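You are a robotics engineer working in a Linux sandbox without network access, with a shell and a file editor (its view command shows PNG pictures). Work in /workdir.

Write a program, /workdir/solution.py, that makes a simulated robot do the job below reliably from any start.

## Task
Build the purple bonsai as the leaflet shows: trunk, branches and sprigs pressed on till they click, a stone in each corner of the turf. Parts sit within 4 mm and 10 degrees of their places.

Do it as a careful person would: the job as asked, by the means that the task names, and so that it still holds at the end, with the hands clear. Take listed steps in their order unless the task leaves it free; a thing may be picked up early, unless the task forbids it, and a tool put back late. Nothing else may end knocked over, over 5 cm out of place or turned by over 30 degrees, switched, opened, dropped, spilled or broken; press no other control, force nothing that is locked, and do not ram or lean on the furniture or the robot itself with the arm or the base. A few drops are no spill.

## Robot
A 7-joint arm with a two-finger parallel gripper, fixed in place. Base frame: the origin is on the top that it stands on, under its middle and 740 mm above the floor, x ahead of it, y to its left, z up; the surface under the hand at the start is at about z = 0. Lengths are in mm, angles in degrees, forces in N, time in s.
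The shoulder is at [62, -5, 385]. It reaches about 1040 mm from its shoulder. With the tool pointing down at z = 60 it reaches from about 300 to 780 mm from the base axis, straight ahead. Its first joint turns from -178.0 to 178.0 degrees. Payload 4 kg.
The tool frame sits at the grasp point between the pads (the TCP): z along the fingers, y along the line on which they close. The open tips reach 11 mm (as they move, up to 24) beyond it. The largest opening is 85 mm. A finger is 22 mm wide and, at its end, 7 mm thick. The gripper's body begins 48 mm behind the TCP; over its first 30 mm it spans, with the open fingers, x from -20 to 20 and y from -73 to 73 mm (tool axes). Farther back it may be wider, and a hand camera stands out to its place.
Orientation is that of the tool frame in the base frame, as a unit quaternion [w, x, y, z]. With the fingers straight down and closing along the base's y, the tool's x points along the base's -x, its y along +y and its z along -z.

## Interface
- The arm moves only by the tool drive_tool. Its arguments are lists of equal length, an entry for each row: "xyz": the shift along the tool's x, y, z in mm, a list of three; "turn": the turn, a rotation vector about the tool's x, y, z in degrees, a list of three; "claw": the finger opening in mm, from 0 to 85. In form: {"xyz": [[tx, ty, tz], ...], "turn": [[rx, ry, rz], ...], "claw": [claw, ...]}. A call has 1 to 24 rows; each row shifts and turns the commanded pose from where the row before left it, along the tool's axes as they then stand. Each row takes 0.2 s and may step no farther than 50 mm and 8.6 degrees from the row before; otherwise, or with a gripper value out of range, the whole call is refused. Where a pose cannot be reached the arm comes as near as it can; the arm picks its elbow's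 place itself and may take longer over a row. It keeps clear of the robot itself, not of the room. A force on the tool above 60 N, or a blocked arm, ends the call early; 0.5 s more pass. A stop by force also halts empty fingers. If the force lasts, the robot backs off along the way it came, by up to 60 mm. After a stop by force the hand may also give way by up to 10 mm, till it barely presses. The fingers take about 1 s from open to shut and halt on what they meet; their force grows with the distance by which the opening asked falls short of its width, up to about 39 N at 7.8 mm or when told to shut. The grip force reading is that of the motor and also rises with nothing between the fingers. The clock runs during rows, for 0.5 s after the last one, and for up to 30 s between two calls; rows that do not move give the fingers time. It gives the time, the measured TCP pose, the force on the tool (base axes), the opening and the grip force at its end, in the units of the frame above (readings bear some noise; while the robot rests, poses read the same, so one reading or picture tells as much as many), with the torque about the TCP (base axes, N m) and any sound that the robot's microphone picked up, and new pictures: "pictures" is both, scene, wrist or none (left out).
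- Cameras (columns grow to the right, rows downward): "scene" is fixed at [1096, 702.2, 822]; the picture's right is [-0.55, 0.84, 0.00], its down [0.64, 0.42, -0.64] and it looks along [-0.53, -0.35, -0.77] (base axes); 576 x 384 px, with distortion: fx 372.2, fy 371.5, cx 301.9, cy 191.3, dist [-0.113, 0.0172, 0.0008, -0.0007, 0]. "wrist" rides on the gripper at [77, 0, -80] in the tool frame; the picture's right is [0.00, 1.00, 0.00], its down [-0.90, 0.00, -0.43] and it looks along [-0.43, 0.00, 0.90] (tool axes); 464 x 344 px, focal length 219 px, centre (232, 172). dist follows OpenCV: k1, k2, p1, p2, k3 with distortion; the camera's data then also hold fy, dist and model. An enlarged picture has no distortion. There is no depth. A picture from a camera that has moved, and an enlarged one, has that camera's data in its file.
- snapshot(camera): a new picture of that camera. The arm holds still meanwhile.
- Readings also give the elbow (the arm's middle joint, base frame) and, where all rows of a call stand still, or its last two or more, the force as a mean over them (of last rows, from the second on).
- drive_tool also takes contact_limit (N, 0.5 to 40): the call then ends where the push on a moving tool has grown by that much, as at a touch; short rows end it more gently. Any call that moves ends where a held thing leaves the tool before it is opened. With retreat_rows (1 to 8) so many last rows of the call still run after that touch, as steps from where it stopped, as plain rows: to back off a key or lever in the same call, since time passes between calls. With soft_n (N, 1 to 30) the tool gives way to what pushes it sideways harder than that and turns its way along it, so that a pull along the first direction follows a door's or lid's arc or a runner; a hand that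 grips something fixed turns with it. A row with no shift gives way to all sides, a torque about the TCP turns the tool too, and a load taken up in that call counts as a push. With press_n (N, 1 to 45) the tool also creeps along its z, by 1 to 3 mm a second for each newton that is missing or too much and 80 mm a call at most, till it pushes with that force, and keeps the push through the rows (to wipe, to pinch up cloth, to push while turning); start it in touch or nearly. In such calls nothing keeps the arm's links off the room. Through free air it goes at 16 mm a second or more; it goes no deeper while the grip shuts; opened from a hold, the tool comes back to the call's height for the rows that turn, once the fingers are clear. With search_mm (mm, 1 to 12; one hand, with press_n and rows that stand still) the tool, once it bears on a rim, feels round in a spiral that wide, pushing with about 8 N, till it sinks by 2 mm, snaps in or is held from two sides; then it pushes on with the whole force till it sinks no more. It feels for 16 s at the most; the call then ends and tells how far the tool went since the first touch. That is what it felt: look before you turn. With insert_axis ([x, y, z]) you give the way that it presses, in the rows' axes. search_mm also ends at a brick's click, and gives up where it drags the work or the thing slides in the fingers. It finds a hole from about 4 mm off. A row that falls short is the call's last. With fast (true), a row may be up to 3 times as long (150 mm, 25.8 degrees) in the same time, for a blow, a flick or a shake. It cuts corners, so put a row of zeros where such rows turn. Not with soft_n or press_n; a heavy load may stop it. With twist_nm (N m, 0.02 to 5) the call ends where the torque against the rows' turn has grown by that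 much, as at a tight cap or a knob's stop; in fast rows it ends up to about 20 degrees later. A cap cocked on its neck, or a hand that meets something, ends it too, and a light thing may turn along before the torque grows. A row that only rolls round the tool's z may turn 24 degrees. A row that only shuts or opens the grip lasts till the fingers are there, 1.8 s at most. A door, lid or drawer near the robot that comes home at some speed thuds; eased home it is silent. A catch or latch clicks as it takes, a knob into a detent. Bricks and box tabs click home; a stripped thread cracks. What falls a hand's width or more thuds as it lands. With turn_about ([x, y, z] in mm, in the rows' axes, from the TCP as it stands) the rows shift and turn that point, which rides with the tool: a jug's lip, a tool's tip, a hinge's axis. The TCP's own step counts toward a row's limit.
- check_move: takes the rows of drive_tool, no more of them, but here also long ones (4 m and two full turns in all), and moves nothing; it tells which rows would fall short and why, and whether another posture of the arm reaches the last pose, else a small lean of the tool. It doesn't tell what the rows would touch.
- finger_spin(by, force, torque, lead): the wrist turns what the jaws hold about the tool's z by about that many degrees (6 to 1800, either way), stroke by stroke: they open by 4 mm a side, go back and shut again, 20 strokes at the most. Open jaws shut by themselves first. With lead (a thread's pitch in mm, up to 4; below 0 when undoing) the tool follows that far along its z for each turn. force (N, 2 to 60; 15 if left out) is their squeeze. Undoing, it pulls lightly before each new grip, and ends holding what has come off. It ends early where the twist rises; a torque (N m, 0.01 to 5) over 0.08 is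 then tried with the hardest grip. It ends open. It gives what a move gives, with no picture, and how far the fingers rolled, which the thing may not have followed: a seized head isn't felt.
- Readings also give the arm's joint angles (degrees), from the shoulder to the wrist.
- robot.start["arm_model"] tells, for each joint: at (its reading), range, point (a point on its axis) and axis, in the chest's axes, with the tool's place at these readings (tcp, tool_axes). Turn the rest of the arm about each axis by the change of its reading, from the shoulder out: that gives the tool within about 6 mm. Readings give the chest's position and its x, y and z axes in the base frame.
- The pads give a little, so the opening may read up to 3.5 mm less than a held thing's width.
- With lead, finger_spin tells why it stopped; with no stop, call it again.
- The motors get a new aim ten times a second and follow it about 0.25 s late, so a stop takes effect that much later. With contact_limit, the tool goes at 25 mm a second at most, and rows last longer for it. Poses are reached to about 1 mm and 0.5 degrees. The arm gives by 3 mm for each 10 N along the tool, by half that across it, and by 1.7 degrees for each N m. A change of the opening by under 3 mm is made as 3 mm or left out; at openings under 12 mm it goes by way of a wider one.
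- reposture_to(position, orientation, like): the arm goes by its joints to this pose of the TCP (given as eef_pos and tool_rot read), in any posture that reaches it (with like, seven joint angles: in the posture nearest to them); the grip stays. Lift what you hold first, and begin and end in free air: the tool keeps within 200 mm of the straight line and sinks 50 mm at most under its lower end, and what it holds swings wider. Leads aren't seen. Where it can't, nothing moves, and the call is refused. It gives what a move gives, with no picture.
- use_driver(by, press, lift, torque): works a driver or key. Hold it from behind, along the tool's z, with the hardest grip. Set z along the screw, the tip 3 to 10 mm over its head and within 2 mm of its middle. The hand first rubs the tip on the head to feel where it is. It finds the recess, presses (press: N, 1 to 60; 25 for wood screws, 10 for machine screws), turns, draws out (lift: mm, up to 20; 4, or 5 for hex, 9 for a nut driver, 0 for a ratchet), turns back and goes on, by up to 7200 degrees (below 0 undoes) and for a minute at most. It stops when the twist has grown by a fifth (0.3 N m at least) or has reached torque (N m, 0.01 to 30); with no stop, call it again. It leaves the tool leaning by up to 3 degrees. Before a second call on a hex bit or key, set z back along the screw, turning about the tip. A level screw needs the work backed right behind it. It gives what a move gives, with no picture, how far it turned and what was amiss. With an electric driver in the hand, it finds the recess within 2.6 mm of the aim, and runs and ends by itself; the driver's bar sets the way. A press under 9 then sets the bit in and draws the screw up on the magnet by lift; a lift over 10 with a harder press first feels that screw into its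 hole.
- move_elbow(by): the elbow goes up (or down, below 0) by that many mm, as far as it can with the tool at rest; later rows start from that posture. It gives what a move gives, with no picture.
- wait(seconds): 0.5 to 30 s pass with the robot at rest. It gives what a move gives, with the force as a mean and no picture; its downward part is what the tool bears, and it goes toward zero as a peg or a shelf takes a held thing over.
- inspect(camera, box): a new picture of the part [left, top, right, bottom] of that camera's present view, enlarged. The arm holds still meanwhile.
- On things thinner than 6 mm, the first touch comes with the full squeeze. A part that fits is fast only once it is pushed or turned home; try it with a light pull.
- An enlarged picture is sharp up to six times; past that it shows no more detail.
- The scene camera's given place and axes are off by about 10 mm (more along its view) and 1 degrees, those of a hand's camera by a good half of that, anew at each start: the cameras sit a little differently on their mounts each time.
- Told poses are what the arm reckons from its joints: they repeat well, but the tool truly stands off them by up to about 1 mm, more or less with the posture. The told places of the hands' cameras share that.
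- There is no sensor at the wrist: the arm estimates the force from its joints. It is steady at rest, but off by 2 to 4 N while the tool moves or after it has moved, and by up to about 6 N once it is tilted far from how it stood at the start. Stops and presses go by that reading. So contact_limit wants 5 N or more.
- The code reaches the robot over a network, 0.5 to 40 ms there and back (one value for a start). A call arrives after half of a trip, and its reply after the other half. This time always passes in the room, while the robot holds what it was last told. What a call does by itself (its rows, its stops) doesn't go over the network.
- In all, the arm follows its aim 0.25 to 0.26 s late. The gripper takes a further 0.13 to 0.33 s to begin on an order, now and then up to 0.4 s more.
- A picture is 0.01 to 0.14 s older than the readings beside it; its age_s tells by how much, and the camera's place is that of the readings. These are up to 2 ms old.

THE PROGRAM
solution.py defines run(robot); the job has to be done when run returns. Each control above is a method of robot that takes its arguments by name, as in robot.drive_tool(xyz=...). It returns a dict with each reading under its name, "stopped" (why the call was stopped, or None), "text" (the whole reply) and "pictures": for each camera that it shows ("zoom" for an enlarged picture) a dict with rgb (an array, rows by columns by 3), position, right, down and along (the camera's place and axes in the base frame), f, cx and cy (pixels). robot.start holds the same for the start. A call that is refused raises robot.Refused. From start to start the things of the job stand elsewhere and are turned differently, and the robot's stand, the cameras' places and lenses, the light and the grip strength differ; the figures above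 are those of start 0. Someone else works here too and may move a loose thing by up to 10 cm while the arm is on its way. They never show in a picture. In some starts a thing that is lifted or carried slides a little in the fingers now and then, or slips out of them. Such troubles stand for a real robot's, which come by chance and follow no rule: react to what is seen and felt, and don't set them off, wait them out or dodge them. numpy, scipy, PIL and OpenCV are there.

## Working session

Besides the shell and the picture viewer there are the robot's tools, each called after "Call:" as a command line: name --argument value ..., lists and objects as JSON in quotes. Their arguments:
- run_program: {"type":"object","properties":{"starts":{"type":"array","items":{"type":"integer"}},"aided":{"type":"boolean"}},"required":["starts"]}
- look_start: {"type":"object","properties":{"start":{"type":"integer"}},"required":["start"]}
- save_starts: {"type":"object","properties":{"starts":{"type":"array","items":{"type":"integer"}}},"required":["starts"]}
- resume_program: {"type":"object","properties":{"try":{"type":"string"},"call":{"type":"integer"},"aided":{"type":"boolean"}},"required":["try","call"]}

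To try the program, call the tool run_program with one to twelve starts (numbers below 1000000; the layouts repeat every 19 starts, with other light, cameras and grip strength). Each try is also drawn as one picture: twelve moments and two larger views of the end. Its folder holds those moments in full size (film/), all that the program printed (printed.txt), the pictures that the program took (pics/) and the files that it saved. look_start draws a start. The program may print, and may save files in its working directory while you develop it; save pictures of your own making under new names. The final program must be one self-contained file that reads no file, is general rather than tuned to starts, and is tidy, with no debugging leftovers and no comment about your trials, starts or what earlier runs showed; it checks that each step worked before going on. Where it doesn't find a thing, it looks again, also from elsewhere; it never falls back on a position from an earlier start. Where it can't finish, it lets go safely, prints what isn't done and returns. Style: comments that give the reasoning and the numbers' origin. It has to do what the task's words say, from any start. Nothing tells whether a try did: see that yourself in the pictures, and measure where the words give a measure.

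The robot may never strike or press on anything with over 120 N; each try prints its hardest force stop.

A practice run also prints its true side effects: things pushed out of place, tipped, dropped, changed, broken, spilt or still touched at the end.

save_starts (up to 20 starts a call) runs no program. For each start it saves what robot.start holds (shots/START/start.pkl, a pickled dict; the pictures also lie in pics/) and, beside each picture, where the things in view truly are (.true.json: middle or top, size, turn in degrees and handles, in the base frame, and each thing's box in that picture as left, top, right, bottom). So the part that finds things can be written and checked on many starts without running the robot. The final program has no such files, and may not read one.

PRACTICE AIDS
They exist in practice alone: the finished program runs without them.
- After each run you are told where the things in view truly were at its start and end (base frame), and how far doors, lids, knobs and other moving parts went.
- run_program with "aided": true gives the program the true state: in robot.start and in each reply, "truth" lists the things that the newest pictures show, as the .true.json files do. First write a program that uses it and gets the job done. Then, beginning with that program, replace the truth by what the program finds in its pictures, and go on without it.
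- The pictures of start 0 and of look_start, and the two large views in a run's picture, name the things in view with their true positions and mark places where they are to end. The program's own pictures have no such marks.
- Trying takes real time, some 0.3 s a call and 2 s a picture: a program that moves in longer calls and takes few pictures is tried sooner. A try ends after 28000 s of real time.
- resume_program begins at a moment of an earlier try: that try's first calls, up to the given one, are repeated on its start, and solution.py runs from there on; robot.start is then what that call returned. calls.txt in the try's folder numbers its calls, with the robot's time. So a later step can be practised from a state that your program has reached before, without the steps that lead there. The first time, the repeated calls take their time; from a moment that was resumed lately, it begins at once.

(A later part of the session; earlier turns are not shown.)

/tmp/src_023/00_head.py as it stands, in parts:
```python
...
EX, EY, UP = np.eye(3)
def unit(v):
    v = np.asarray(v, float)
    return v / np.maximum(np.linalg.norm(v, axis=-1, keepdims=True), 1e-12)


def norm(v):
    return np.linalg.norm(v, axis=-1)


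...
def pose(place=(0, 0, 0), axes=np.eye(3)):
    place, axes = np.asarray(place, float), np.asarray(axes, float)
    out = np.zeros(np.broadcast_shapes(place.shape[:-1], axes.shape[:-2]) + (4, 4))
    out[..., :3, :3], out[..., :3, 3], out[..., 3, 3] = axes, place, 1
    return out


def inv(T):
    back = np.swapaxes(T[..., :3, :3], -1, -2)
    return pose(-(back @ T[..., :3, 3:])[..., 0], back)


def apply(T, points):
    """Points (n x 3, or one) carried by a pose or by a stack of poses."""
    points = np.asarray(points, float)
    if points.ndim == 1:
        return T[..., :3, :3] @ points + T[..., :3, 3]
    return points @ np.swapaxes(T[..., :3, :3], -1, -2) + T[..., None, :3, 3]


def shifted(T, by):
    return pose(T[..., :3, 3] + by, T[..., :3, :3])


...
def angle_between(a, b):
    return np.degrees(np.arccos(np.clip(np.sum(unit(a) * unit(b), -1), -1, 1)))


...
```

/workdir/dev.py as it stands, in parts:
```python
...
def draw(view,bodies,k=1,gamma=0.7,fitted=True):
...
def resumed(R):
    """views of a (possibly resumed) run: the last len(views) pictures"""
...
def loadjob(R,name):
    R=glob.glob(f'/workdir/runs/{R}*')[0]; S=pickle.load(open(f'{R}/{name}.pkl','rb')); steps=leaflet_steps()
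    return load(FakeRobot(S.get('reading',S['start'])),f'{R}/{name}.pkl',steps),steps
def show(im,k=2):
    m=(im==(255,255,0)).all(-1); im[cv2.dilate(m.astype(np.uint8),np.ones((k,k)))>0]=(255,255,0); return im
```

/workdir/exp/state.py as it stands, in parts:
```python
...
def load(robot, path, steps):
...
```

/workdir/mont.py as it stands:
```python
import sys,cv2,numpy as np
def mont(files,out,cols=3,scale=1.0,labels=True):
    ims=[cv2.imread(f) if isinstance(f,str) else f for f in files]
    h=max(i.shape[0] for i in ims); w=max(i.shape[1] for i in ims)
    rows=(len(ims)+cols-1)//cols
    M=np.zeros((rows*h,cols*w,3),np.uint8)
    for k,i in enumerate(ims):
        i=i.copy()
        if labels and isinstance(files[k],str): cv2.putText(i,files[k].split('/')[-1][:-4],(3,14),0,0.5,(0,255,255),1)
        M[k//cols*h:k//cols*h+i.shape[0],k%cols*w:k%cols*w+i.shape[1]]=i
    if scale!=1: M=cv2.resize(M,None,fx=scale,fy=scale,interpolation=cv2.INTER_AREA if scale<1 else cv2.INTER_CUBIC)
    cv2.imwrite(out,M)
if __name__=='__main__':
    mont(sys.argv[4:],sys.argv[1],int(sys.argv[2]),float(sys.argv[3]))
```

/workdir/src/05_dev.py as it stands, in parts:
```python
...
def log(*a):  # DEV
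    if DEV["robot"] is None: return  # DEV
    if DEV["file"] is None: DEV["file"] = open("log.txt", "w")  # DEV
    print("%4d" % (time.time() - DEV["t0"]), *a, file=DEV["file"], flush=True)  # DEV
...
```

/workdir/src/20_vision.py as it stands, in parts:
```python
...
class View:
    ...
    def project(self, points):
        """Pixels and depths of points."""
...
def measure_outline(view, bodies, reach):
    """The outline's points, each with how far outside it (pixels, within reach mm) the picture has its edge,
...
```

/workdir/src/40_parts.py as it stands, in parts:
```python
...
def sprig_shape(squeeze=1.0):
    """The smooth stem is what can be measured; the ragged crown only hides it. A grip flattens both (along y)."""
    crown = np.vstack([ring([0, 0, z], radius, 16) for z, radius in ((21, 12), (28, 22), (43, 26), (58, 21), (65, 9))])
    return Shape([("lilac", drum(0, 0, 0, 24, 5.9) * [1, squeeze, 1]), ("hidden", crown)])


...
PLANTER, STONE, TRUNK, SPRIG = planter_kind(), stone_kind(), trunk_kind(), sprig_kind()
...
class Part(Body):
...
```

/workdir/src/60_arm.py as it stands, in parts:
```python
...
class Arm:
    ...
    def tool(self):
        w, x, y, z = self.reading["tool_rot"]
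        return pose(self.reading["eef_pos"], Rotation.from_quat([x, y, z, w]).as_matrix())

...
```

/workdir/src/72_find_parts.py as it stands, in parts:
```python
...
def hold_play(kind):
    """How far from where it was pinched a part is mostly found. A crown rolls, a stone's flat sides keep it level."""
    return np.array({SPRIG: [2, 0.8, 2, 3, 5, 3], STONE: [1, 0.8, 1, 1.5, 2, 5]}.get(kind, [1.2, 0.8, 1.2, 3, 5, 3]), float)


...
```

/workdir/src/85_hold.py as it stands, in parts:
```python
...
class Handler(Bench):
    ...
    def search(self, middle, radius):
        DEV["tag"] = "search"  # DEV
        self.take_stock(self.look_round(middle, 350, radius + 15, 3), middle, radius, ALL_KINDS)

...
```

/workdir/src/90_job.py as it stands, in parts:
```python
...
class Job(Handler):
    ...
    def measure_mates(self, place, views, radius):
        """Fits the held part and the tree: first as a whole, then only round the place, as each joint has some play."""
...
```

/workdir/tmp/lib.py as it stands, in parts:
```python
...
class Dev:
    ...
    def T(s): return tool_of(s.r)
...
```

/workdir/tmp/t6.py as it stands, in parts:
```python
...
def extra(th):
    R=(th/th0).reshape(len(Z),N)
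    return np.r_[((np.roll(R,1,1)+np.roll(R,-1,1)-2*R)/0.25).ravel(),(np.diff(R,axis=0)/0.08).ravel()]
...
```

```bash
cd /workdir && for s in 0 1 2 5; do echo == $s; awk '/=====/{name=$3" "$4" "$7} / w[0-9]/{match($0,/ w[0-9.]+/); w=substr($0,RSTART,RLENGTH)} /grip [0-9]+ cost/{g=$0; sub(/.*z in part/,"",g); sub(/ at .*/,"",g)} /contact_limit.: 25/{w0=w} /line up/{ if (name ~ /sprig/) {l=$0; sub(/.*line up: held/,"",l); gsub(/  +/," ",l); print name, w0, w, g, l}}' runs/030_start$s/log.txt | sed 's/  */ /g' | cut -c1-190; done
```

```text
== 0
sprig 1 forked w44.1 w44.1 [-0.4 0.2 -0.9] [ 1. 0. -2.1] [ 0.5 1.6 -0. ] match 0.99 [63 19] target [ 1.7 1.1 -0. ] match 0.71 [84 36] pic 123
sprig 2 forked w31.1 w31.1 [-0. -1. -0.3] [-0.5 -0.1 1.7] [ 0. -1.2 -0.1] match 0.88 [64 5] target [0.4 1.5 0.7] match 0.57 [48 33] pic 134
sprig 2 forked w31.1 w42.0 [-0. -1. -0.3] [-0.3 -0. 0.6] [-0. -0.1 0. ] match 0.94 [71 5] target [-0. 1.7 0.7] match 0.57 [47 32] pic 137
sprig 3 forked w32.9 w32.9 [-0.8 -0.4 -0.5] [ 1.1 -0.2 -3.1] [-0.1 3.3 0.2] match 0.95 [40 18] target [0.2 0.2 0.2] match 0.81 [77 49] pic 145
sprig 3 forked w32.9 w44.1 [-0.8 -0.4 -0.5] [ 0.5 -0.3 -1.2] [ 0.2 2.4 -0.4] match 0.66 [43 0] target [ 0.6 -0.1 0.1] match 0.82 [69 48] pic 148
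sprig 3 forked w32.9 w44.1 [-0.8 -0.4 -0.5] [ 1.1 0.2 -1.9] [-0.1 4. 0.2] match 0.74 [48 3] target [0.5 0.1 0.4] match 0.81 [74 50] pic 153
sprig 3 forked w31.5 w31.5 [-0.6 -0.6 -0.5] [ 0.8 -0.2 -2.3] [-0.2 2. 0. ] match 0.97 [36 20] target [ 0.7 -0.2 0.3] match 0.78 [79 48] pic 164
sprig 1 trunk w32.9 w32.9 [-0.9 0. -0.5] [ 0.6 0.1 -1.1] [-0.4 1.7 -0.1] match 0.92 [74 10] target [-0.9 -0.3 1.2] match 0.78 [68 54] pic 172
sprig 1 long w31.1 w31.1 [ 0.5 -0.8 -0.3] [-0.5 -0. 1.1] [ 0. -1.7 -0.2] match 0.99 [65 7] target [0.1 0.6 2. ] match 0.84 [83 44] pic 180
sprig 1 long w31.1 w41.6 [ 0.5 -0.8 -0.3] [ 0. -0. -0.2] [0. 0.2 0.1] match 1.00 [70 0] target [0.3 0.4 1.9] match 0.81 [82 31] pic 183
sprig 2 long w32.5 w31.8 [-0. -1. -0.3] [-0. 0.2 -3.6] [-0.1 2.8 0.3] match 0.97 [32 3] target [-0.5 1.4 1.1] match 0.81 [77 43] pic 191
sprig 3 long w32.5 w32.5 [ 0.4 -0.4 -0.9] [ 0.5 0. -0.4] [0.3 0.5 0.1] match 0.99 [55 14] target [-0.6 -0.2 0.1] match 0.74 [ 3 25] pic 203
sprig 1 short w31.1 w31.1 [-0.5 -0.9 -0. ] [ 0.6 -0.3 0.8] [-0.2 -1.3 -0.4] match 1.00 [ 5 18] target [-0. -0.8 -0.5] match 0.78 [41 52] pic 211
sprig 2 short w32.9 w43.0 [-0.4 -0.7 -0.5] [ 1.1 0. -2.1] [-0. 3.3 -0.1] match 0.93 [77 11] target [ 0.9 -0. 0.4] match 0.52 [24 33] pic 219
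== 1
sprig 1 forked w32.7 w32.7 [-0.6 -0.4 -0.7] [ 0.3 -0. -0.9] [-0.2 -0.2 -0.3] match 0.91 [66 6] target [ 1.1 2.7 -0.6] match 0.74 [69 54] pic 136
sprig 2 forked w31.5 w31.5 [ 0.7 -0.7 -0.3] [ 0.3 0. -0.9] [-0. -0.1 0.1] match 0.89 [66 2] target [ 1.7 2.8 -0.3] match 0.57 [52 19] pic 144
sprig 3 forked w31.2 w31.2 [-0. -0.9 -0.5] [ 0.9 -0.4 -3.1] [ 0.3 3. -0.4] match 1.00 [ 0 12] target [ 0.9 2.7 -0.3] match 0.80 [66 22] pic 152
sprig 3 forked w31.2 w42.2 [-0. -0.9 -0.5] [-1.1 -2. -1.4] [ 1. 0.5 -2.1] match 1.00 [ 0 12] target [ 1.6 2.3 -0.4] match 0.74 [64 20] pic 155
sprig 3 forked w31.2 w41.4 [-0. -0.9 -0.5] [ 1.7 0.3 -1.5] [-0.1 2.7 -0.1] match 0.62 [19 2] target [ 0.7 2.8 -0.2] match 0.71 [69 27] pic 158
sprig 3 forked w32.7 w33.1 [ 0.6 -0.6 -0.5] [ 0.8 -0.5 -2.9] [ 0.4 2.7 -0.4] match 1.00 [ 0 13] target [ 1. 2.6 -0.4] match 0.80 [69 23] pic 169
sprig 1 trunk w31.9 w31.9 [ 1. -0.3 -0. ] [ 0.6 0. -1.9] [ 0.6 2.1 -0.3] match 0.98 [51 12] target [ 1.7 1.1 -1.2] match 0.77 [60 32] pic 183
sprig 1 long w32.7 w32.7 [-0.2 -0.8 -0.5] [ 0.4 0. -1.2] [ 0.3 0.2 -0.2] match 0.94 [74 3] target [-1.4 -0.6 0.5] match 0.68 [88 16] pic 191
sprig 1 long w32.7 w32.7 [-0.2 -0.8 -0.5] [ 0.3 0. -1.2] [-0.2 0.2 -0.1] match 0.95 [74 4] target [-1. -0.8 0.6] match 0.74 [95 17] pic 196
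sprig 2 long w31.9 w31.9 [-0.2 -0.9 -0.3] [-1.1 0. 1. ] [ 0.1 -1.9 -0.2] match 0.92 [31 2] target [-0.7 3.9 -0.4] match 0.70 [64 30] pic 204
sprig 3 long w32.7 w32.7 [-0.4 -0.3 -0.9] [-0.5 -0.1 0.3] [ 0.1 -0.7 -0.1] match 1.00 [39 0] target [ 0.3 -0.3 -0. ] match 1.00 [0 4] pic 212
sprig 1 short w32.7 w44.1 [-0.4 -0.6 -0.7] [ 1.1 0. -2.3] [-0. 1.2 -0.1] match 0.94 [71 9] target [1.6 0.4 0.4] match 0.74 [85 48] pic 222
sprig 2 short w32.7 w44.1 [-0.6 -0.4 -0.7] [ 1.3 0.1 -2.6] [-0.2 1.6 -0.1] match 0.92 [72 7] target [0.8 1.4 0.5] match 0.56 [42 35] pic 236
sprig 3 short w32.7 w44.1 [ 0.6 -0.4 -0.7] [-0.8 0.1 -2.1] [-0.1 0.3 0.2] match 1.00 [22 15] target [ 1.1 1.2 -0.2] match 0.00 [0 0] pic 244
== 2
sprig 1 forked w32.5 w32.5 [-0.4 -0.3 -0.9] [-0.2 0.1 0.3] [-0.9 -1.4 -0.4] match 0.97 [49 15] target [-1.8 0.7 -0.2] match 0.66 [72 29] pic 126
sprig 2 forked w32.8 w32.8 [ 0.8 -0.5 -0.3] [ 0.1 -0. 0.4] [ 0. -0.3 -0.2] match 1.00 [68 0] target [-2.4 1.4 0.5] match 0.51 [47 0] pic 136
sprig 3 forked w32.5 w32.5 [-0.7 -0.7 -0. ] [-0.1 -0.1 -0.2] [-0.2 0.7 -0.2] match 0.89 [24 0] target [-1.9 -0.5 0. ] match 0.74 [60 0] pic 144
sprig 1 trunk w32.5 w32.5 [ 0.3 -1. -0. ] [ 0.2 0.1 -1. ] [-0.2 1.9 0.3] match 1.00 [52 0] target [-3.2 0.1 0.1] match 0.78 [68 0] pic 152
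sprig 1 long w30.7 w30.7 [ 0.7 -0.7 -0.3] [ 0.6 0. -1.1] [ 0. 1.8 -0.1] match 0.94 [62 0] target [-2. -2. 1.2] match 0.46 [41 0] pic 160
sprig 2 long w31.2 w31.2 [ 0.5 -0.5 -0.7] [-1.1 0.1 2.1] [-0.4 -1.9 0.5] match 0.90 [60 10] target [-1.7 2.9 0.8] match 0.91 [100 46] pic 168
sprig 3 long w32.5 w43.7 [ 0.4 -0.4 -0.9] [ 0.6 0.1 -1.1] [-0.5 0.7 0.3] match 1.00 [58 13] target [-0. -1.4 0.2] match 0.71 [ 0 37] pic 182
sprig 3 long w32.5 w43.7 [ 0.4 -0.4 -0.9] [ 0.2 -0.1 -0.1] [ 0.2 -0.3 0.1] match 0.95 [44 8] target [ 0.2 -0.4 0.1] match 0.71 [ 0 35] pic 187
sprig 3 long w32.5 w43.7 [ 0.4 -0.4 -0.9] [ 0.3 -0. -0.2] [ 0.1 0.3 -0. ] match 1.00 [38 9] target [ 0.3 -0.5 0.1] match 0.73 [ 0 35] pic 190
sprig 3 long w32.5 w43.7 [ 0.4 -0.4 -0.9] [ 1.2 0. -2.3] [-0.2 1.8 -0. ] match 1.00 [59 13] target [ 0.1 -1.2 0.1] match 0.68 [ 0 34] pic 199
sprig 3 long w32.5 w43.7 [ 0.4 -0.4 -0.9] [-0.5 -0. 0.8] [-0.1 -1.6 0. ] match 0.98 [52 9] target [ 0.3 -0.6 0.1] match 0.68 [ 0 38] pic 204
sprig 3 long w32.5 w43.7 [ 0.4 -0.4 -0.9] [ 0.1 -0. 0.1] [ 0. 0. -0.1] match 0.98 [52 9] target [ 0.2 -0.9 0.1] match 0.62 [ 1 39] pic 209
sprig 3 long w32.5 w43.9 [ 0.4 -0.3 -0.9] [ 1. 0. -1.9] [-0.2 1.3 0. ] match 1.00 [59 15] target [-0.2 -0.9 0.1] match 0.76 [ 0 38] pic 220
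sprig 3 long w32.5 w43.7 [ 0.4 -0.3 -0.9] [ 0.3 -0. -0.6] [ 0.1 0.2 -0. ] match 1.00 [58 13] target [ 0.3 -0.6 0.1] match 0.79 [ 0 38] pic 223
sprig 3 long w32.5 w43.7 [ 0.4 -0.3 -0.9] [-0.2 -0. 0.3] [ 0.1 -0.4 0. ] match 0.98 [43 9] target [ 0.4 -0.3 0.1] match 0.76 [ 0 37] pic 228
sprig 3 long w32.5 w43.9 [ 0.4 -0.3 -0.9] [ 0.9 0. -1.7] [-0.2 1.1 0.3] match 1.00 [58 16] target [ 0. -0.7 0.1] match 0.67 [ 0 37] pic 237
sprig 3 long w32.5 w43.9 [ 0.4 -0.3 -0.9] [-0.1 -0.1 0. ] [ 0.2 -0.4 0.2] match 0.98 [56 9] target [ 0.3 -0.6 0.1] match 0.59 [ 0 35] pic 240
sprig 3 long w32.5 w43.9 [ 0.4 -0.3 -0.9] [ 0.1 0. -0.6] [-0.1 0.1 -0.1] match 1.00 [55 13] target [ 0.3 -0.5 0.1] match 0.58 [ 0 37] pic 243
== 5
sprig 1 forked w32.4 w32.4 [-0.8 -0.4 -0.5] [ 0.6 0. -1.5] [0.5 0.8 0.2] match 0.95 [69 15] target [ 0.4 0.8 -0.6] match 0.63 [51 52] pic 120
sprig 2 forked w31.7 w42.0 [ 0.6 -0.6 -0.5] [ 0.5 0.3 -1.1] [-0.2 1.3 0.3] match 0.65 [ 0 11] target [-0.3 0.4 -0.1] match 0.62 [ 0 43] pic 128
sprig 3 forked w32.4 w32.4 [-0.9 -0.5 -0. ] [-0.5 -0.2 0. ] [ 0.2 -0. -0.7] match 1.00 [23 10] target [ 0.2 0.7 -0.2] match 0.67 [54 47] pic 136
sprig 1 trunk w32.9 w43.7 [ 0.7 -0.7 -0.3] [ 0.5 -0. -1.7] [-0. 0.2 -0. ] match 0.99 [71 1] target [ 0. 1.3 -0.4] match 0.81 [66 56] pic 146
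sprig 1 long w32.4 w32.4 [ 0.5 -0.5 -0.7] [-1. -0.1 1. ] [ 0.7 -2.6 -0.7] match 0.99 [61 13] target [-0.6 0.4 0.4] match 0.75 [97 49] pic 154
sprig 2 long w31.9 w31.9 [-0.2 -0.7 -0.7] [-2.4 0.3 1. ] [-0.7 -2.5 0.5] match 1.00 [26 13] target [-0.4 1.2 0.2] match 0.76 [ 4 31] pic 162
sprig 3 long w32.9 w32.9 [-0.4 -0.4 -0.9] [ 0.6 0.1 -0.8] [0.1 0.5 0.4] match 0.95 [49 13] target [ 0.1 -0.3 0.2] match 0.76 [60 21] pic 174
sprig 1 short w32.4 w32.4 [ 0.9 -0.5 -0. ] [ 0. -0. -1.3] [ 0. 1.2 -0.2] match 0.91 [35 8] target [-0.3 0.4 -0.4] match 0.74 [33 67] pic 182
sprig 2 short w32.4 w42.7 [-0.5 -0.5 -0.7] [ 0.5 -0.1 -1.2] [ 0.2 1.4 -0.2] match 0.98 [69 13] target [-0.5 0.5 0.2] match 0.74 [83 37] pic 190
sprig 3 short w32.9 w43.7 [ 0.6 -0.4 -0.7] [ 0.5 0. -1. ] [-0.2 0.7 0. ] match 1.00 [64 17] target [0. 0.5 0.4] match 0.82 [60 48] pic 211
```

```bash
cd /workdir && ls tmp/*.py | tr '\n' ' '; grep -l lineup tmp/*.py; cat exp/state.py
```

```text
tmp/ba.py tmp/e1.py tmp/e2.py tmp/ed.py tmp/f1.py tmp/hops.py tmp/lib.py tmp/m1.py tmp/parts.py tmp/r1.py tmp/r2.py tmp/stock.py tmp/t1.py tmp/t10.py tmp/t11.py tmp/t12.py tmp/t13.py tmp/t14.py tmp/t15.py tmp/t16.py tmp/t17.py tmp/t18.py tmp/t19.py tmp/t2.py tmp/t20.py tmp/t21.py tmp/t22.py tmp/t23.py tmp/t24.py tmp/t25.py tmp/t26.py tmp/t3.py tmp/t4.py tmp/t5.py tmp/t6.py tmp/t7.py tmp/t8.py tmp/t9.py tmp/u1.py tmp/u2.py tmp/u3.py tmp/u4.py tmp/v1.py tmp/v2.py tmp/w1.py tmp/w2.py tmp/w3.py tmp/w4.py tmp/w5.py tmp/w6.py tmp/warp.py tmp/x1.py tmp/x2.py tmp/x3.py tmp/z1.py KINDS = {k.name: k for k in (PLANTER, STONE, SPRIG, *BLACK_KINDS, *BOARDS)}
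def dump(job, name):
    a = job.arm
    P = lambda p: (p.kind.name, p.pose)
    save(name, dict(table=job.table, leaflet=job.leaflet, planter=job.planter.pose, mount=a.mount, scene=a.scene.pose, cal=a.scene_is_calibrated, aim=a.aim, claw=a.claw,
        boards=[P(p) for p in job.boards], loose=[P(p) for p in job.loose], built=[(s.name, s.measured) for s in job.built], slack=[s.name for s in job.built if not s.fast], counted=job.counted, new=1,
        held=None if job.held is None else (*P(job.held), job.held.width), t=a.reading["t"], reading={k: v for k, v in a.reading.items() if k not in ("truth", "pictures")}, start={k: v for k, v in DEV["start"].items() if k != "truth"}))
    log("STATE", name, "t", a.reading["t"])
def load(robot, path, steps):
    S = pickle.load(open(path, "rb"))
    now = robot.start
    class R:
        start = S["start"]
    job = Job(R); a = job.arm; a.robot = robot; a.reading = now; DEV["start"] = S["start"]
    if "joint angles" not in now: a.call("wait", seconds=0.5)
    a.mount, a.scene.pose, a.scene_is_calibrated, a.aim, a.claw = S["mount"], S["scene"], S["cal"], S["aim"], S["claw"]
    job.table, job.leaflet, job.surveyed = S["table"], S["leaflet"], True
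    job.planter = Part(PLANTER, S["planter"], play=(15, 15, 0.5, 0.05, 0.05, 5))
    job.boards = [Part(KINDS[k], T) for k, T in S["boards"]]; job.loose = [Part(KINDS[k], T) for k, T in S["loose"]]
    for name, seat in S["built"]:
        s = [s for s in steps if s.name == name][0]; s.measured = seat if "new" in S else None; job.built.append(s); s.fast = name not in S.get("slack", ())
    job.counted = S.get("counted", 18)
    if S["held"]:
        k, T, w = S["held"]; job.held = Part(KINDS[k], T, (1.2, 1.0, 1.2, 3, 6, 3)); job.held.held, job.held.width = True, w
        if k == "sprig": job.held.shape = sprig_shape(min(a.opening / 40, 1))
    return job
class Resumed:
    def __init__(s, robot): s.real, s.start = robot, pickle.load(open(RESUME, "rb"))["start"]
```

```bash
cd /workdir && cat > tmp/lu.py <<'E'
from dev import *
_V={}
def lineup(run,k):
    R=glob.glob(f'/workdir/runs/{run}*')[0]
    if run not in _V: _V[run]=resumed(run)
    V=_V[run]; L=pickle.load(open(f'{R}/lineup{k}.pkl','rb'))
    job,steps=loadjob(run,'bench')
    job.planter.pose=L['planter']; job.built=[]
    for name,seat in L['built']:
        s=[s for s in steps if s.name==name][0]; s.measured=seat; job.built.append(s)
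    step=[s for s in steps if s.name==L['step']][0]
    h=Part(step.kind,L['held'],hold_play(step.kind)); h.held=True; h.pivot=L['pivot']
    if step.kind is SPRIG: h.shape=sprig_shape(min(L['opening']/40,1))
    job.held=h
    views=[copy(V[k]),copy(V[k+1])]
    return job,step,L,views
if __name__=='__main__':
    ims=[]
    for k in map(int,sys.argv[2:]):
        job,step,L,views=lineup(sys.argv[1],k)
        t=job.measure_mates(L['place'],views,30)
        print(k,L['opening'],job.held.pose[:3,3]-L['held'][:3,3],job.held.seen_in,t.seen_in, 'los',unit(apply(views[0].tool,job.held.pose[:3,3])-views[0].pose[:3,3]),unit(apply(views[0].tool,job.held.pose[:3,3])-views[1].pose[:3,3]))
        row=[]
        for v in views:
            im=show(draw(v,[job.held,t]))
            if v.fixed:
                u=v.project(apply(L['planter']@L['place'],[0,0,19]))[0].astype(int); im=cv2.resize(np.pad(im,((200,200),(200,200),(0,0)))[u[1]+200-86:u[1]+200+86,u[0]+200-116:u[0]+200+116],(464,344),interpolation=cv2.INTER_CUBIC)
            row.append(im)
        ims.append(np.hstack(row))
    cv2.imwrite('tmp/a.png',np.vstack(ims))
E
python tmp/lu.py 030_start2 182 199
```

```text
182 43.7 [ 0.56  0.07 -1.11] [58 14] [ 0 37] los [-0.02 -0.77 -0.64] [ 0.6  -0.51 -0.62]
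199 43.7 [ 1.23  0.04 -2.31] [59 13] [ 0 35] los [-0.02 -0.77 -0.64] [ 0.6  -0.51 -0.62]
```

View /workdir/tmp/a.png

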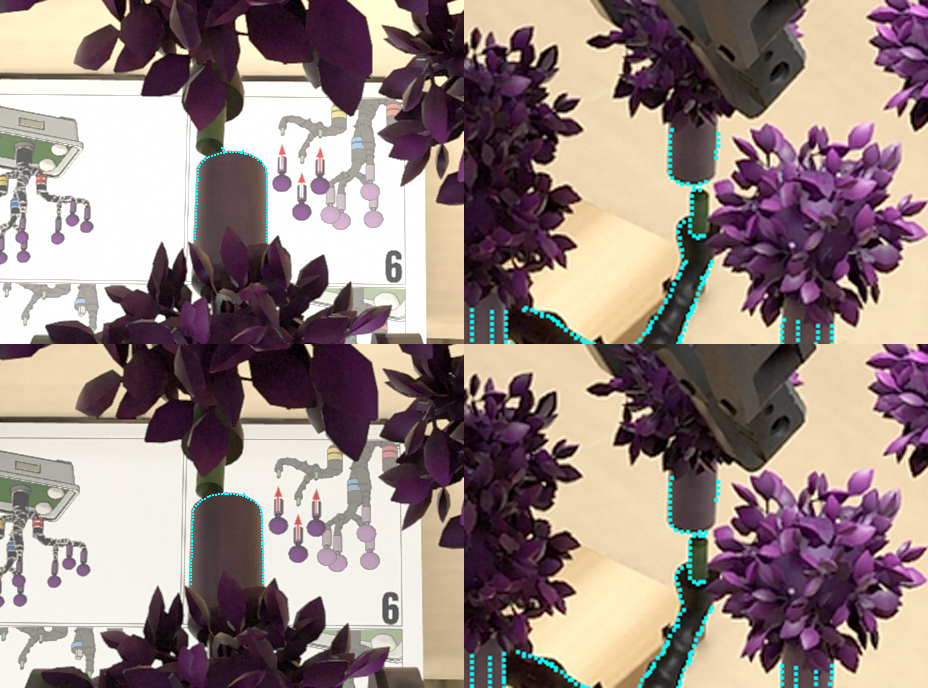

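```bash
cd /workdir && for s in 0 1 2 5; do awk '/=====/{name=$3" "$4" "$7} / w[0-9]/{match($0,/ w[0-9.]+/); w=substr($0,RSTART+2,RLENGTH-2)+0; if (name ~ /sprig/ && pw>28 && pw<35 && w>39 && w<45) {l=$0; sub(/joints allow.*/,"",l); sub(/.insert_axis[^]]*\]/,"",l); print name, "|", pz, "|", l}; pw=w; match($0,/\[[^]]*\] F/); pz=substr($0,RSTART,RLENGTH)}' runs/030_start$s/log.txt | sed 's/  */ /g' | cut -c1-170; done
```

```text
sprig 2 forked | [553.1, 189.5, 287.6] F | 1092 drive_tool {'contact_limit': 6} -> t1109 [553.0, 189.4, 282.8] F[2.0, -1.9, 5.9] w40.2 
sprig 3 forked | [486.0, 178.2, 297.2] F | 1200 drive_tool {'contact_limit': 6} -> t1205 [486.3, 177.6, 291.9] F[0.2, -2.4, 4.8] w42.7 
sprig 3 forked | [486.2, 178.8, 298.5] F | 1440 drive_tool {'contact_limit': 6} -> t1394 [486.5, 177.7, 283.5] F[0.5, -1.3, 6.4] w42.0 
sprig 1 trunk | [520.0, 254.1, 295.5] F | 1500 drive_tool {'contact_limit': 6} -> t1460 [520.1, 254.3, 289.4] F[2.0, -1.8, 5.3] w42.3 
sprig 1 long | [664.1, 251.7, 234.4] F | 1575 drive_tool {'contact_limit': 6} -> t1538 [664.8, 251.3, 230.0] F[1.6, -1.7, 5.4] w41.3 
sprig 2 long | [624.6, 280.7, 239.7] F | 1688 drive_tool {'contact_limit': 6} -> t1635 [625.1, 280.5, 236.7] F[2.6, -1.8, 6.9] w40.9 
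sprig 3 long | [622.7, 211.7, 259.5] F | 1822 drive_tool {'contact_limit': 6} -> t1781 [623.1, 210.8, 246.2] F[1.4, -1.5, 5.1] w43.8 
sprig 1 short | [391.0, 247.5, 246.0] F | 1894 drive_tool {'contact_limit': 6} -> t1855 [391.8, 246.3, 231.6] F[3.5, -1.0, 6.6] w41.6 
sprig 2 short | [439.0, 321.3, 345.3] F | 1952 reposture_to {} -> t1916 [442.5, 291.9, 296.3] F[1.6, -2.7, 5.2] w42.7 
sprig 1 forked | [532.9, 131.2, 283.4] F | 1156 drive_tool {'contact_limit': 6} -> t1229 [533.3, 130.9, 277.3] F[3.1, 3.4, 0.6] w42.6 
sprig 2 forked | [563.6, 182.1, 286.0] F | 1219 drive_tool {'contact_limit': 6} -> t1288 [564.9, 181.1, 282.0] F[2.2, 2.6, 4.1] w40.3 
sprig 3 forked | [497.1, 174.6, 291.7] F | 1289 drive_tool {'contact_limit': 6} -> t1356 [497.0, 174.6, 287.7] F[0.3, 6.8, 3.4] w39.5 
sprig 3 forked | [497.2, 175.1, 292.3] F | 1513 drive_tool {'contact_limit': 6} -> t1545 [497.4, 173.9, 281.6] F[3.9, 6.1, 0.9] w43.7 
sprig 1 trunk | [525.3, 258.1, 287.8] F | 1592 drive_tool {'contact_limit': 6} -> t1636 [525.6, 257.4, 273.1] F[2.2, 3.0, 3.3] w42.6 
sprig 1 long | [676.2, 225.0, 232.8] F | 1762 drive_tool {'press_n': 7, } -> t1786 [675.8, 225.8, 231.5] F[1.1, 2.2, 4.4] w43.7 
sprig 2 long | [623.9, 286.1, 243.8] F | 1869 drive_tool {'contact_limit': 6} -> t1887 [624.6, 285.2, 239.3] F[1.8, 4.1, 2.7] w40.3 
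sprig 3 long | [628.3, 205.7, 253.3] F | 1967 drive_tool {'contact_limit': 6} -> t1974 [629.0, 206.6, 249.0] F[2.3, 0.3, 0.3] w42.6 
sprig 1 short | [335.6, 214.1, 321.5] F | 2043 reposture_to {} -> t2046 [400.8, 245.0, 285.6] F[1.7, 4.1, 0.1] w43.7 
sprig 2 short | [471.0, 298.2, 283.0] F | 2179 reposture_to {} -> t2191 [444.4, 280.0, 298.0] F[1.6, 2.6, 1.7] w44.1 
sprig 3 short | [352.2, 163.7, 310.7] F | 2250 reposture_to {} -> t2256 [438.0, 206.0, 303.6] F[2.6, 3.9, 2.6] w43.7 
sprig 1 forked | [539.9, 133.6, 282.8] F | 1011 drive_tool {'contact_limit': 6} -> t1064 [540.0, 133.7, 276.5] F[0.8, -1.5, -0.1] w43.2 
sprig 2 forked | [562.6, 186.6, 283.2] F | 1092 drive_tool {'press_n': 7, } -> t1140 [563.0, 186.2, 282.3] F[0.1, -5.1, 6.5] w43.2 
sprig 3 forked | [497.6, 173.5, 286.6] F | 1185 drive_tool {'contact_limit': 6} -> t1229 [498.8, 172.8, 281.8] F[-1.3, -4.0, 1.8] w42.4 
sprig 1 trunk | [528.1, 261.0, 288.6] F | 1257 drive_tool {'contact_limit': 6} -> t1299 [529.4, 260.2, 275.0] F[-0.3, -5.2, 1.4] w43.7 
sprig 1 long | [669.7, 256.4, 229.7] F | 1369 drive_tool {'contact_limit': 6} -> t1398 [670.3, 256.0, 220.5] F[-1.7, -4.0, 4.3] w42.1 
sprig 2 long | [638.3, 262.3, 256.8] F | 1452 drive_tool {'contact_limit': 6} -> t1471 [638.2, 262.2, 251.1] F[-2.9, -2.3, 2.0] w40.3 
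sprig 3 long | [602.6, 185.9, 477.3] F | 1569 reposture_to {} -> t1601 [633.9, 213.1, 282.1] F[-0.8, -1.7, -0.6] w43.7 
sprig 3 long | [600.9, 185.5, 475.6] F | 1834 reposture_to {} -> t1813 [635.0, 213.3, 281.1] F[0.2, -0.9, -0.2] w43.2 
sprig 3 long | [648.2, 111.7, 445.5] F | 2164 reposture_to {} -> t2042 [633.9, 213.9, 281.1] F[-0.9, -1.6, -1.0] w43.7 
sprig 3 long | [644.9, 112.5, 448.6] F | 2467 reposture_to {} -> t2256 [634.2, 213.5, 281.1] F[-2.0, 0.8, 0.9] w43.2 
sprig 1 forked | [439.0, -279.8, 278.5] F | 912 drive_tool {'contact_limit': 6} -> t943 [439.3, -280.1, 272.6] F[1.6, -4.0, 1.8] w41.5 
sprig 2 forked | [435.1, -199.6, 343.9] F | 973 reposture_to {} -> t1006 [482.3, -301.0, 318.0] F[1.1, -0.4, 0.4] w42.0 
sprig 3 forked | [460.7, -239.0, 285.7] F | 1038 drive_tool {'contact_limit': 6} -> t1068 [461.4, -239.3, 281.1] F[0.4, -2.5, 1.6] w42.5 
sprig 1 trunk | [540.9, -143.0, 287.0] F | 1113 reposture_to {} -> t1138 [547.3, -215.0, 317.5] F[0.7, -0.3, -0.3] w43.2 
sprig 1 long | [597.0, -367.5, 245.4] F | 1200 drive_tool {'contact_limit': 6} -> t1225 [596.8, -367.8, 239.5] F[1.4, -2.1, 0.5] w40.8 
sprig 2 long | [609.9, -317.5, 255.8] F | 1299 drive_tool {'contact_limit': 6} -> t1310 [610.6, -318.1, 251.1] F[0.0, -0.6, 0.4] w40.8 
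sprig 3 long | [554.8, -341.1, 259.6] F | 1422 drive_tool {'contact_limit': 6} -> t1435 [554.8, -340.8, 244.3] F[0.8, -1.0, 0.6] w43.9 
sprig 1 short | [476.5, -119.0, 245.0] F | 1477 drive_tool {'contact_limit': 6} -> t1498 [476.2, -119.7, 231.6] F[0.2, -1.9, 2.6] w43.7 
sprig 2 short | [499.6, -129.7, 367.9] F | 1534 reposture_to {} -> t1570 [523.2, -135.4, 299.0] F[1.7, -1.4, -0.6] w42.5 
sprig 3 short | [339.4, -159.2, 252.2] F | 1694 reposture_to {} -> t1754 [462.8, -168.4, 305.2] F[0.6, 0.1, 1.2] w43.7 
```

```bash
cd /workdir && cat > tmp/lt.py <<'E'
# ground truth of line-ups: tool position at which the part went home
import re,glob,pickle,sys
import numpy as np
def truths(run):
    R=glob.glob(f'/workdir/runs/{run}*')[0]; out={}; k=None
    for l in open(R+'/log.txt'):
        m=re.search(r'line up.* pic (\d+)',l)
        if m: k=int(m.group(1)); out[k]=dict(touch=[],home=None,name=name); base=None
        if '=====' in l: name=l.split('===== ')[1].strip(); k=None
        if k is None: continue
        m=re.search(r'-> t\d+ \[([^]]*)\]',l)
        if m: pos=np.array(eval(m.group(1)))
        m=re.search(r'(touch at|pushed to) \[([^]]*)\]',l)
        if m:
            d=np.array(list(map(float,m.group(2).split()))); out[k]['touch'].append((m.group(1),pos,d)); last=pos
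        if 'presses' in l or 'TROUBLE' in l: k=None; continue
        if 'snap' in l and out[k]['home'] is None: out[k]['home']=pos
    return out
if __name__=='__main__':
    for run in sys.argv[1:]:
        for k,o in truths(run).items():
            if o['touch']:
                h=o['touch'][0][1]-o['touch'][0][2]
                print(run,k,o['name'],len([t for t in o['touch'] if t[0][0]=='t']),None if o['home'] is None else (o['home']-h).round(1))
E
python tmp/lt.py 030_start0 030_start1 030_start2 030_start5 | grep -v None | cut -c5-
```

```text
start0 96 short branch 1 [-0.4  0.4  0.1]
start0 123 sprig 1 on the forked branch 1 [ 0.2  0.2 -0.2]
start0 137 sprig 2 on the forked branch 1 [0.1 0.  0.3]
start0 164 sprig 3 on the forked branch 1 [ 0.1 -0.7 -0.2]
start0 172 sprig 1 on the trunk 2 [ 1.6 -0.1 -0.9]
start0 183 sprig 1 on the long branch 1 [-0.3  0.1  1.3]
start0 191 sprig 2 on the long branch 2 [ 0.6 -1.4  1.4]
start0 203 sprig 3 on the long branch 1 [ 0.1 -0.2 -0.3]
start0 211 sprig 1 on the short branch 1 [ 0.9 -0.7  0.3]
start0 219 sprig 2 on the short branch 1 [-0.1  0.3  0.4]
start1 82 long branch 1 [0.6 0.1 2.3]
start1 96 short branch 3 [-1.9 -0.4  1. ]
start1 126 forked branch 5 [ 0.4 -1.3  0.1]
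start1 136 sprig 1 on the forked branch 1 [ 0.5 -0.4 -1.7]
start1 144 sprig 2 on the forked branch 2 [ 1.7 -3.   1.1]
start1 169 sprig 3 on the forked branch 1 [ 1.  -0.9  1.7]
start1 183 sprig 1 on the trunk 1 [ 0.7 -0.7  0.7]
start1 196 sprig 1 on the long branch 6 [ 0.2  5.3 -2.1]
start1 204 sprig 2 on the long branch 6 [ 2.  -3.6  0.9]
start1 222 sprig 1 on the short branch 1 [ 0.4 -0.4 -0.1]
start1 236 sprig 2 on the short branch 1 [-0.5  0.   0.7]
start1 244 sprig 3 on the short branch 1 [1.  0.6 2.2]
start2 116 forked branch 1 [-0.1 -0.3  0.5]
start2 136 sprig 2 on the forked branch 6 [ 2.2 -3.6 -0.3]
start2 144 sprig 3 on the forked branch 2 [ 2.  -0.8  0. ]
start2 152 sprig 1 on the trunk 1 [ 1.  -0.7  0.1]
start2 160 sprig 1 on the long branch 3 [-0.5  1.5  3. ]
start5 82 long branch 1 [-0.3 -0.8  0.7]
start5 96 short branch 1 [ 1.5 -0.3 -2.5]
start5 110 forked branch 1 [ 0.6 -0.9  0.6]
start5 120 sprig 1 on the forked branch 1 [ 0.4 -0.7 -0.8]
start5 128 sprig 2 on the forked branch 1 [0.9 0.8 0.1]
start5 146 sprig 1 on the trunk 1 [ 0.  -0.3  1.5]
start5 154 sprig 1 on the long branch 1 [ 0.3  0.  -1.2]
start5 162 sprig 2 on the long branch 1 [ 1.1 -0.2  0.2]
start5 174 sprig 3 on the long branch 1 [ 0.4  0.6 -1.2]
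start5 182 sprig 1 on the short branch 1 [-0.2 -1.2  0.6]
start5 190 sprig 2 on the short branch 1 [0.  0.  0.6]
start5 211 sprig 3 on the short branch 1 [-0.4 -0.1  0.4]
```

```bash
cd /workdir && python - <<'E'
import re
s=open('tmp/lt.py').read()
s=s.replace("if 'presses' in l or 'TROUBLE' in l: k=None; continue","if 'presses' in l and out[k]['home'] is None and 'sprig' in name: out[k]['home']=last-[0,0,1]\n        if 'presses' in l or 'TROUBLE' in l: k=None; continue")
open('tmp/lt.py','w').write(s)
E
cat > tmp/le.py <<'E'
from lu import *
from lt import truths
import dev
def cases(runs,extra={}):
    for run in runs:
        for k,o in truths(run).items():
            if 'sprig' not in o['name'] or not o['touch']: continue
            h0=o['touch'][0][1]-o['touch'][0][2]
            home=o['home'] if o['home'] is not None else (h0+extra[run,k] if (run,k) in extra else None)
            if home is not None: yield run,k,o,home
EXTRA={('030_start2',182):[-3,4.5,4.5],('030_start2',199):[-3,4,4.5]}
def evaluate(runs,verbose=True):
    E=[]
    for run,k,o,home in cases(runs,EXTRA):
        job,step,L,views=lineup(run,k); job.arm.mount=inv(views[0].tool)@views[0].pose
        t=job.measure_mates(L['place'],views,30); h=job.held
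        H=(t.pose if t.match>0.3 else job.planter.pose)@L['place']@inv(h.pose)
        # the tool's tilt is kept, so compare positions
        e=home-H[:3,3]; los=unit(apply(views[0].tool,h.pose[:3,3])-views[0].pose[:3,3]); a=unit(los*[1,1,0]); sl=unit(apply(views[0].tool,h.pose[:3,3])-views[1].pose[:3,3])
        E.append([e@a,e@np.cross(UP,a),e[2]])
        if verbose: print(run[-6:],k,o['name'][6:].replace(' on the','').replace(' branch',''),np.array(E[-1]).round(1),h.seen_in,t.seen_in,'losz %.2f'%los[2],'ang %.0f'%angle_between(los,sl),'w%.0f'%L['opening'],'dh %.1f'%((apply(views[0].tool,h.pose[:3,3])-apply(views[0].tool,L['held'][:3,3]))@los),((t.pose-job.planter.pose)@L['place'])[:3,3].round(1))
    E=np.array(E); r=norm(E[:,:2]); print('mean',E.mean(0),'rms',np.sqrt((E**2).mean(0)),'>1.5:',(r>1.5).sum(),'>3:',(r>3).sum(),len(E))
RUNS=['030_start%d'%k for k in (0,1,2,5)]
if __name__=='__main__': evaluate(RUNS)
E
time python tmp/le.py
```

```text
start0 123 1 forked [ 0.2 -0.1 -0.2] [63 19] [84 36] losz -0.58 ang 107 w44 dh -2.3 [ 1.7  1.1 -0. ]
start0 137 2 forked [0.  0.1 0.3] [71  5] [47 32] losz -0.00 ang 75 w42 dh 0.7 [-0.   1.7  0.7]
start0 164 3 forked [ 0.4 -0.5 -0.2] [36 20] [79 48] losz -0.25 ang 93 w32 dh -2.5 [ 0.7 -0.2  0.3]
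start0 172 1 trunk [ 1.5  0.3 -0.9] [74 10] [68 54] losz -0.20 ang 108 w33 dh -1.2 [-0.9 -0.3  1.2]
start0 183 1 long [-0.2 -0.2  1.3] [70  0] [82 31] losz -0.01 ang 76 w42 dh -0.2 [0.3 0.4 1.9]
start0 191 2 long [ 1.5 -0.1  1.4] [32  3] [77 43] losz 0.10 ang 84 w32 dh -3.4 [-0.5  1.4  1.1]
start0 203 3 long [ 0.1  0.2 -0.3] [55 14] [ 3 25] losz -0.61 ang 30 w32 dh -0.5 [-0.6 -0.2  0.1]
start0 211 1 short [ 1.1 -0.1  0.3] [ 5 18] [41 52] losz 0.37 ang 122 w31 dh 0.6 [-0.  -0.8 -0.5]
start0 219 2 short [-0.4 -0.1  0.4] [77 11] [24 33] losz -0.21 ang 67 w43 dh -2.4 [ 0.9 -0.   0.4]
start1 136 1 forked [ 0.6  0.1 -1.7] [66  6] [69 54] losz -0.42 ang 82 w33 dh -1.0 [ 1.1  2.7 -0.6]
start1 144 2 forked [ 3.8 -0.   0.9] [67  1] [51 19] losz 0.04 ang 92 w32 dh 0.1 [ 1.7  2.8 -0.3]
start1 169 3 forked [ 1.4 -0.   1.8] [ 0 13] [69 22] losz -0.15 ang 99 w33 dh -3.0 [ 1.   2.6 -0.4]
start1 183 1 trunk [ 1.1 -0.   0.8] [51 12] [60 31] losz 0.39 ang 121 w32 dh -2.0 [ 1.7  1.1 -1.2]
start1 196 1 long [ 5.2 -0.2 -2.1] [73  4] [95 17] losz -0.22 ang 98 w33 dh -1.2 [-1.  -0.8  0.6]
start1 204 2 long [ 4.2 -0.1  1. ] [31  1] [64 31] losz 0.09 ang 97 w32 dh 1.2 [-0.6  3.9 -0.4]
start1 212 3 long [-0.5 -0.1  2.1] [39  0] [0 3] losz -0.56 ang 45 w33 dh 0.5 [ 0.3 -0.3 -0. ]
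start1 222 1 short [ 0.5  0.1 -0.1] [71  9] [85 47] losz -0.40 ang 81 w44 dh -2.6 [1.6 0.4 0.4]
start1 236 2 short [-0.2 -0.4  0.7] [72  7] [42 35] losz -0.39 ang 82 w44 dh -2.9 [0.8 1.4 0.5]
start1 244 3 short [0.6 1.  2.2] [22 15] [0 0] losz -0.36 ang 100 w44 dh -1.6 [ 1.1  1.2 -0.2]
start2 126 1 forked [0.3 1.  3.8] [49 15] [72 29] losz -0.61 ang 35 w32 dh 0.4 [-1.8  0.7 -0.2]
start2 136 2 forked [ 4.2  0.2 -0.3] [68  0] [47  0] losz 0.02 ang 43 w33 dh 0.4 [-2.4  1.4  0.5]
start2 144 3 forked [ 2.1 -0.1  0. ] [24  0] [60  0] losz 0.36 ang 65 w32 dh -0.1 [-1.9 -0.5  0. ]
start2 152 1 trunk [1.2 0.2 0.1] [52  0] [68  0] losz 0.37 ang 61 w32 dh -1.0 [-3.2  0.1  0.1]
start2 160 1 long [-1.5  0.3  3. ] [62  0] [41  0] losz -0.02 ang 43 w31 dh -1.3 [-2.  -2.   1.2]
start2 168 2 long [0.2 0.3 4.2] [60 10] [100  46] losz -0.40 ang 108 w31 dh 2.4 [-1.7  2.9  0.8]
start2 182 3 long [-4.4 -3.1  4.5] [58 14] [ 0 37] losz -0.64 ang 39 w44 dh -1.2 [-0.  -1.3  0.2]
start2 199 3 long [-4.  -3.1  4.5] [59 13] [ 0 35] losz -0.64 ang 39 w44 dh -2.6 [ 0.1 -1.2  0.1]
start5 120 1 forked [ 0.8  0.2 -0.8] [69 15] [51 52] losz -0.23 ang 83 w32 dh -1.6 [ 0.4  0.8 -0.6]
start5 128 2 forked [0.9 0.8 0.1] [ 0 10] [ 0 43] losz -0.24 ang 120 w42 dh -1.2 [-0.3  0.4 -0.1]
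start5 136 3 forked [ 0.5 -0.3  4.4] [23 11] [54 47] losz 0.36 ang 109 w32 dh 0.2 [ 0.2  0.7 -0.2]
start5 146 1 trunk [ 0.7 -0.1  0.9] [71  1] [63 56] losz 0.04 ang 96 w44 dh 0.4 [ 0.   1.4 -0.4]
start5 154 1 long [ 0.2 -0.1 -1.2] [61 13] [97 49] losz -0.42 ang 104 w32 dh 1.3 [-0.6  0.4  0.4]
start5 162 2 long [ 0.4 -1.1  0.2] [26 13] [ 4 31] losz -0.42 ang 95 w32 dh 1.8 [-0.4  1.2  0.2]
start5 174 3 long [ 0.6 -0.3 -1.2] [49 13] [60 21] losz -0.63 ang 80 w33 dh -1.0 [ 0.1 -0.3  0.2]
start5 182 1 short [ 1.1 -0.5  0.6] [35  8] [33 67] losz 0.32 ang 114 w32 dh -1.2 [-0.3  0.4 -0.4]
start5 190 2 short [-0.   0.   0.6] [69 13] [83 37] losz -0.43 ang 88 w43 dh -1.3 [-0.5  0.5  0.2]
start5 211 3 short [-0.1 -0.4  0.4] [64 17] [60 48] losz -0.44 ang 88 w44 dh -1.1 [0.  0.5 0.4]
mean [ 0.66 -0.16  0.86] rms [1.91 0.82 1.91] >1.5: 9 >3: 6 37
real	0m14.652s
user	0m14.387s
sys	0m0.232s
```

```bash
cd /workdir && cat > tmp/lw.py <<'E'
from le import *
rows=[]
for run,k,o,home in cases(RUNS,{}):
    job,step,L,views=lineup(run,k); v=views[0]
    t=job.measure_mates(L['place'],views,30); h=job.held
    if h.seen_in[0]<20 or t.seen_in[0]<20: continue
    H=t.pose@L['place']@inv(h.pose); e=home-H[:3,3]; los=unit(apply(v.tool,h.pose[:3,3])-v.pose[:3,3]); a=unit(los*[1,1,0])
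    d=-(e@a)/(los@a)   # held is truly d farther along the los
    h.pose=shifted(h.pose,d*v.tool[:3,:3].T@los)
    h.shape=sprig_shape(1.0)
    oo=measure_outline(v,[h],2.0)
    P=apply(inv(v.tool@h.pose),oo['point']); side=(P[:,2]>0.5)&(oo['clear']>0.5)
    off=oo['offset']/oo['scale']; l,r=side&(P[:,1]>0),side&(P[:,1]<0)
    if l.sum()<3 or r.sum()<3: continue
    w=11.8+np.median(off[l])+np.median(off[r])
    dist=norm(apply(v.tool,h.pose[:3,3])-v.pose[:3,3])
    print(run[-6:],k,'open %.1f'%L['opening'],'d %.1f'%d,'dist %.0f'%dist,'width %.2f'%w,'ratio %.3f'%(w/11.8),'n',l.sum(),r.sum(),'sd %.2f %.2f'%(off[l].std(),off[r].std()),'scale %.1f'%oo['scale'].mean())
E
python tmp/lw.py | sort -k4
```

```text
start2 160 open 30.7 d 1.5 dist 124 width 11.56 ratio 0.980 n 26 26 sd 0.04 1.37 scale 5.7
start2 168 open 31.2 d -0.2 dist 150 width 9.01 ratio 0.763 n 22 21 sd 0.32 0.08 scale 5.7
start0 164 open 31.5 d -0.4 dist 116 width 11.74 ratio 0.995 n 29 29 sd 0.56 0.85 scale 6.0
start1 144 open 31.5 d -3.8 dist 116 width 9.16 ratio 0.776 n 27 27 sd 0.04 0.06 scale 5.9
start0 191 open 31.8 d -1.5 dist 91 width 10.60 ratio 0.899 n 24 24 sd 1.12 0.07 scale 5.9
start1 183 open 31.9 d -1.1 dist 101 width 9.19 ratio 0.779 n 17 17 sd 0.04 0.04 scale 5.7
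start1 204 open 31.9 d -4.2 dist 115 width 10.26 ratio 0.870 n 27 26 sd 1.24 0.13 scale 5.8
start5 154 open 32.4 d -0.3 dist 154 width 9.63 ratio 0.816 n 22 22 sd 1.04 0.55 scale 5.8
start5 136 open 32.4 d -0.5 dist 109 width 10.00 ratio 0.847 n 19 19 sd 1.05 0.06 scale 5.5
start5 120 open 32.4 d -0.8 dist 141 width 8.91 ratio 0.755 n 29 28 sd 0.61 1.05 scale 5.9
start5 182 open 32.4 d -1.1 dist 109 width 9.58 ratio 0.812 n 20 19 sd 0.10 1.27 scale 5.7
start2 126 open 32.5 d -0.4 dist 151 width 8.63 ratio 0.731 n 16 16 sd 1.24 0.03 scale 5.9
start2 152 open 32.5 d -1.3 dist 101 width 8.71 ratio 0.738 n 18 18 sd 0.02 0.03 scale 5.7
start2 144 open 32.5 d -2.3 dist 101 width 8.88 ratio 0.753 n 18 16 sd 0.89 0.09 scale 5.7
start1 136 open 32.7 d -0.7 dist 142 width 8.98 ratio 0.761 n 24 23 sd 0.90 0.02 scale 5.9
start1 196 open 32.7 d -5.4 dist 125 width 10.64 ratio 0.902 n 26 30 sd 0.96 0.04 scale 6.2
start2 136 open 32.8 d -4.2 dist 120 width 8.96 ratio 0.759 n 27 27 sd 0.09 0.08 scale 5.8
start5 174 open 32.9 d -0.8 dist 157 width 8.94 ratio 0.758 n 16 16 sd 0.06 0.01 scale 6.0
start0 172 open 32.9 d -1.6 dist 105 width 8.62 ratio 0.730 n 29 30 sd 0.18 0.17 scale 6.0
start0 183 open 41.6 d 0.2 dist 105 width 11.92 ratio 1.010 n 26 26 sd 0.07 0.20 scale 5.7
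start0 137 open 42.0 d -0.0 dist 108 width 11.80 ratio 1.000 n 27 26 sd 0.05 0.18 scale 5.7
start5 190 open 42.7 d 0.0 dist 152 width 12.11 ratio 1.026 n 23 23 sd 0.01 0.18 scale 5.9
start0 219 open 43.0 d 0.4 dist 115 width 11.96 ratio 1.014 n 29 29 sd 0.16 0.03 scale 5.9
start5 146 open 43.7 d -0.7 dist 129 width 12.28 ratio 1.041 n 27 26 sd 0.03 0.02 scale 5.7
start5 211 open 43.7 d 0.1 dist 153 width 12.10 ratio 1.026 n 23 24 sd 0.12 0.22 scale 5.9
start0 123 open 44.1 d -0.3 dist 124 width 12.32 ratio 1.044 n 20 20 sd 0.73 0.18 scale 6.1
start1 222 open 44.1 d -0.6 dist 140 width 12.20 ratio 1.034 n 25 25 sd 0.02 0.02 scale 6.0
start1 236 open 44.1 d 0.3 dist 139 width 12.22 ratio 1.035 n 25 26 sd 0.07 0.08 scale 6.0
```

```bash
cd /workdir && python tmp/lu.py 030_start1 144 196 204 && cp tmp/a.png tmp/b.png && python tmp/lu.py 030_start0 134 145 180 && python -c "
import cv2,numpy as np
a=np.hstack([cv2.imread('tmp/b.png'),cv2.imread('tmp/a.png')]); cv2.imwrite('tmp/a.png',cv2.resize(a,None,fx=0.8,fy=0.8,interpolation=cv2.INTER_AREA))"
```

```text
144 31.5 [-0.04  0.02  0.09] [67  1] [51 19] los [ 0.51 -0.86  0.04] [-0.62 -0.37 -0.7 ]
196 32.7 [ 0.33  0.01 -1.17] [73  4] [95 17] los [-0.    0.98 -0.22] [-0.54 -0.31 -0.78]
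204 31.9 [-1.1   0.02  0.83] [31  1] [64 31] los [ 0.5  -0.86  0.09] [-0.58 -0.28 -0.77]
134 31.1 [-0.52 -0.06  1.68] [64  5] [48 33] los [ 0.44 -0.9   0.04] [-0.56 -0.56 -0.61]
145 32.9 [ 1.08 -0.24 -3.12] [40 18] [77 49] los [ 0.8  -0.54 -0.27] [-0.61 -0.54 -0.59]
180 31.1 [-0.5  -0.02  1.15] [65  7] [83 44] los [ 0.46 -0.89  0.01] [-0.47 -0.52 -0.71]
```

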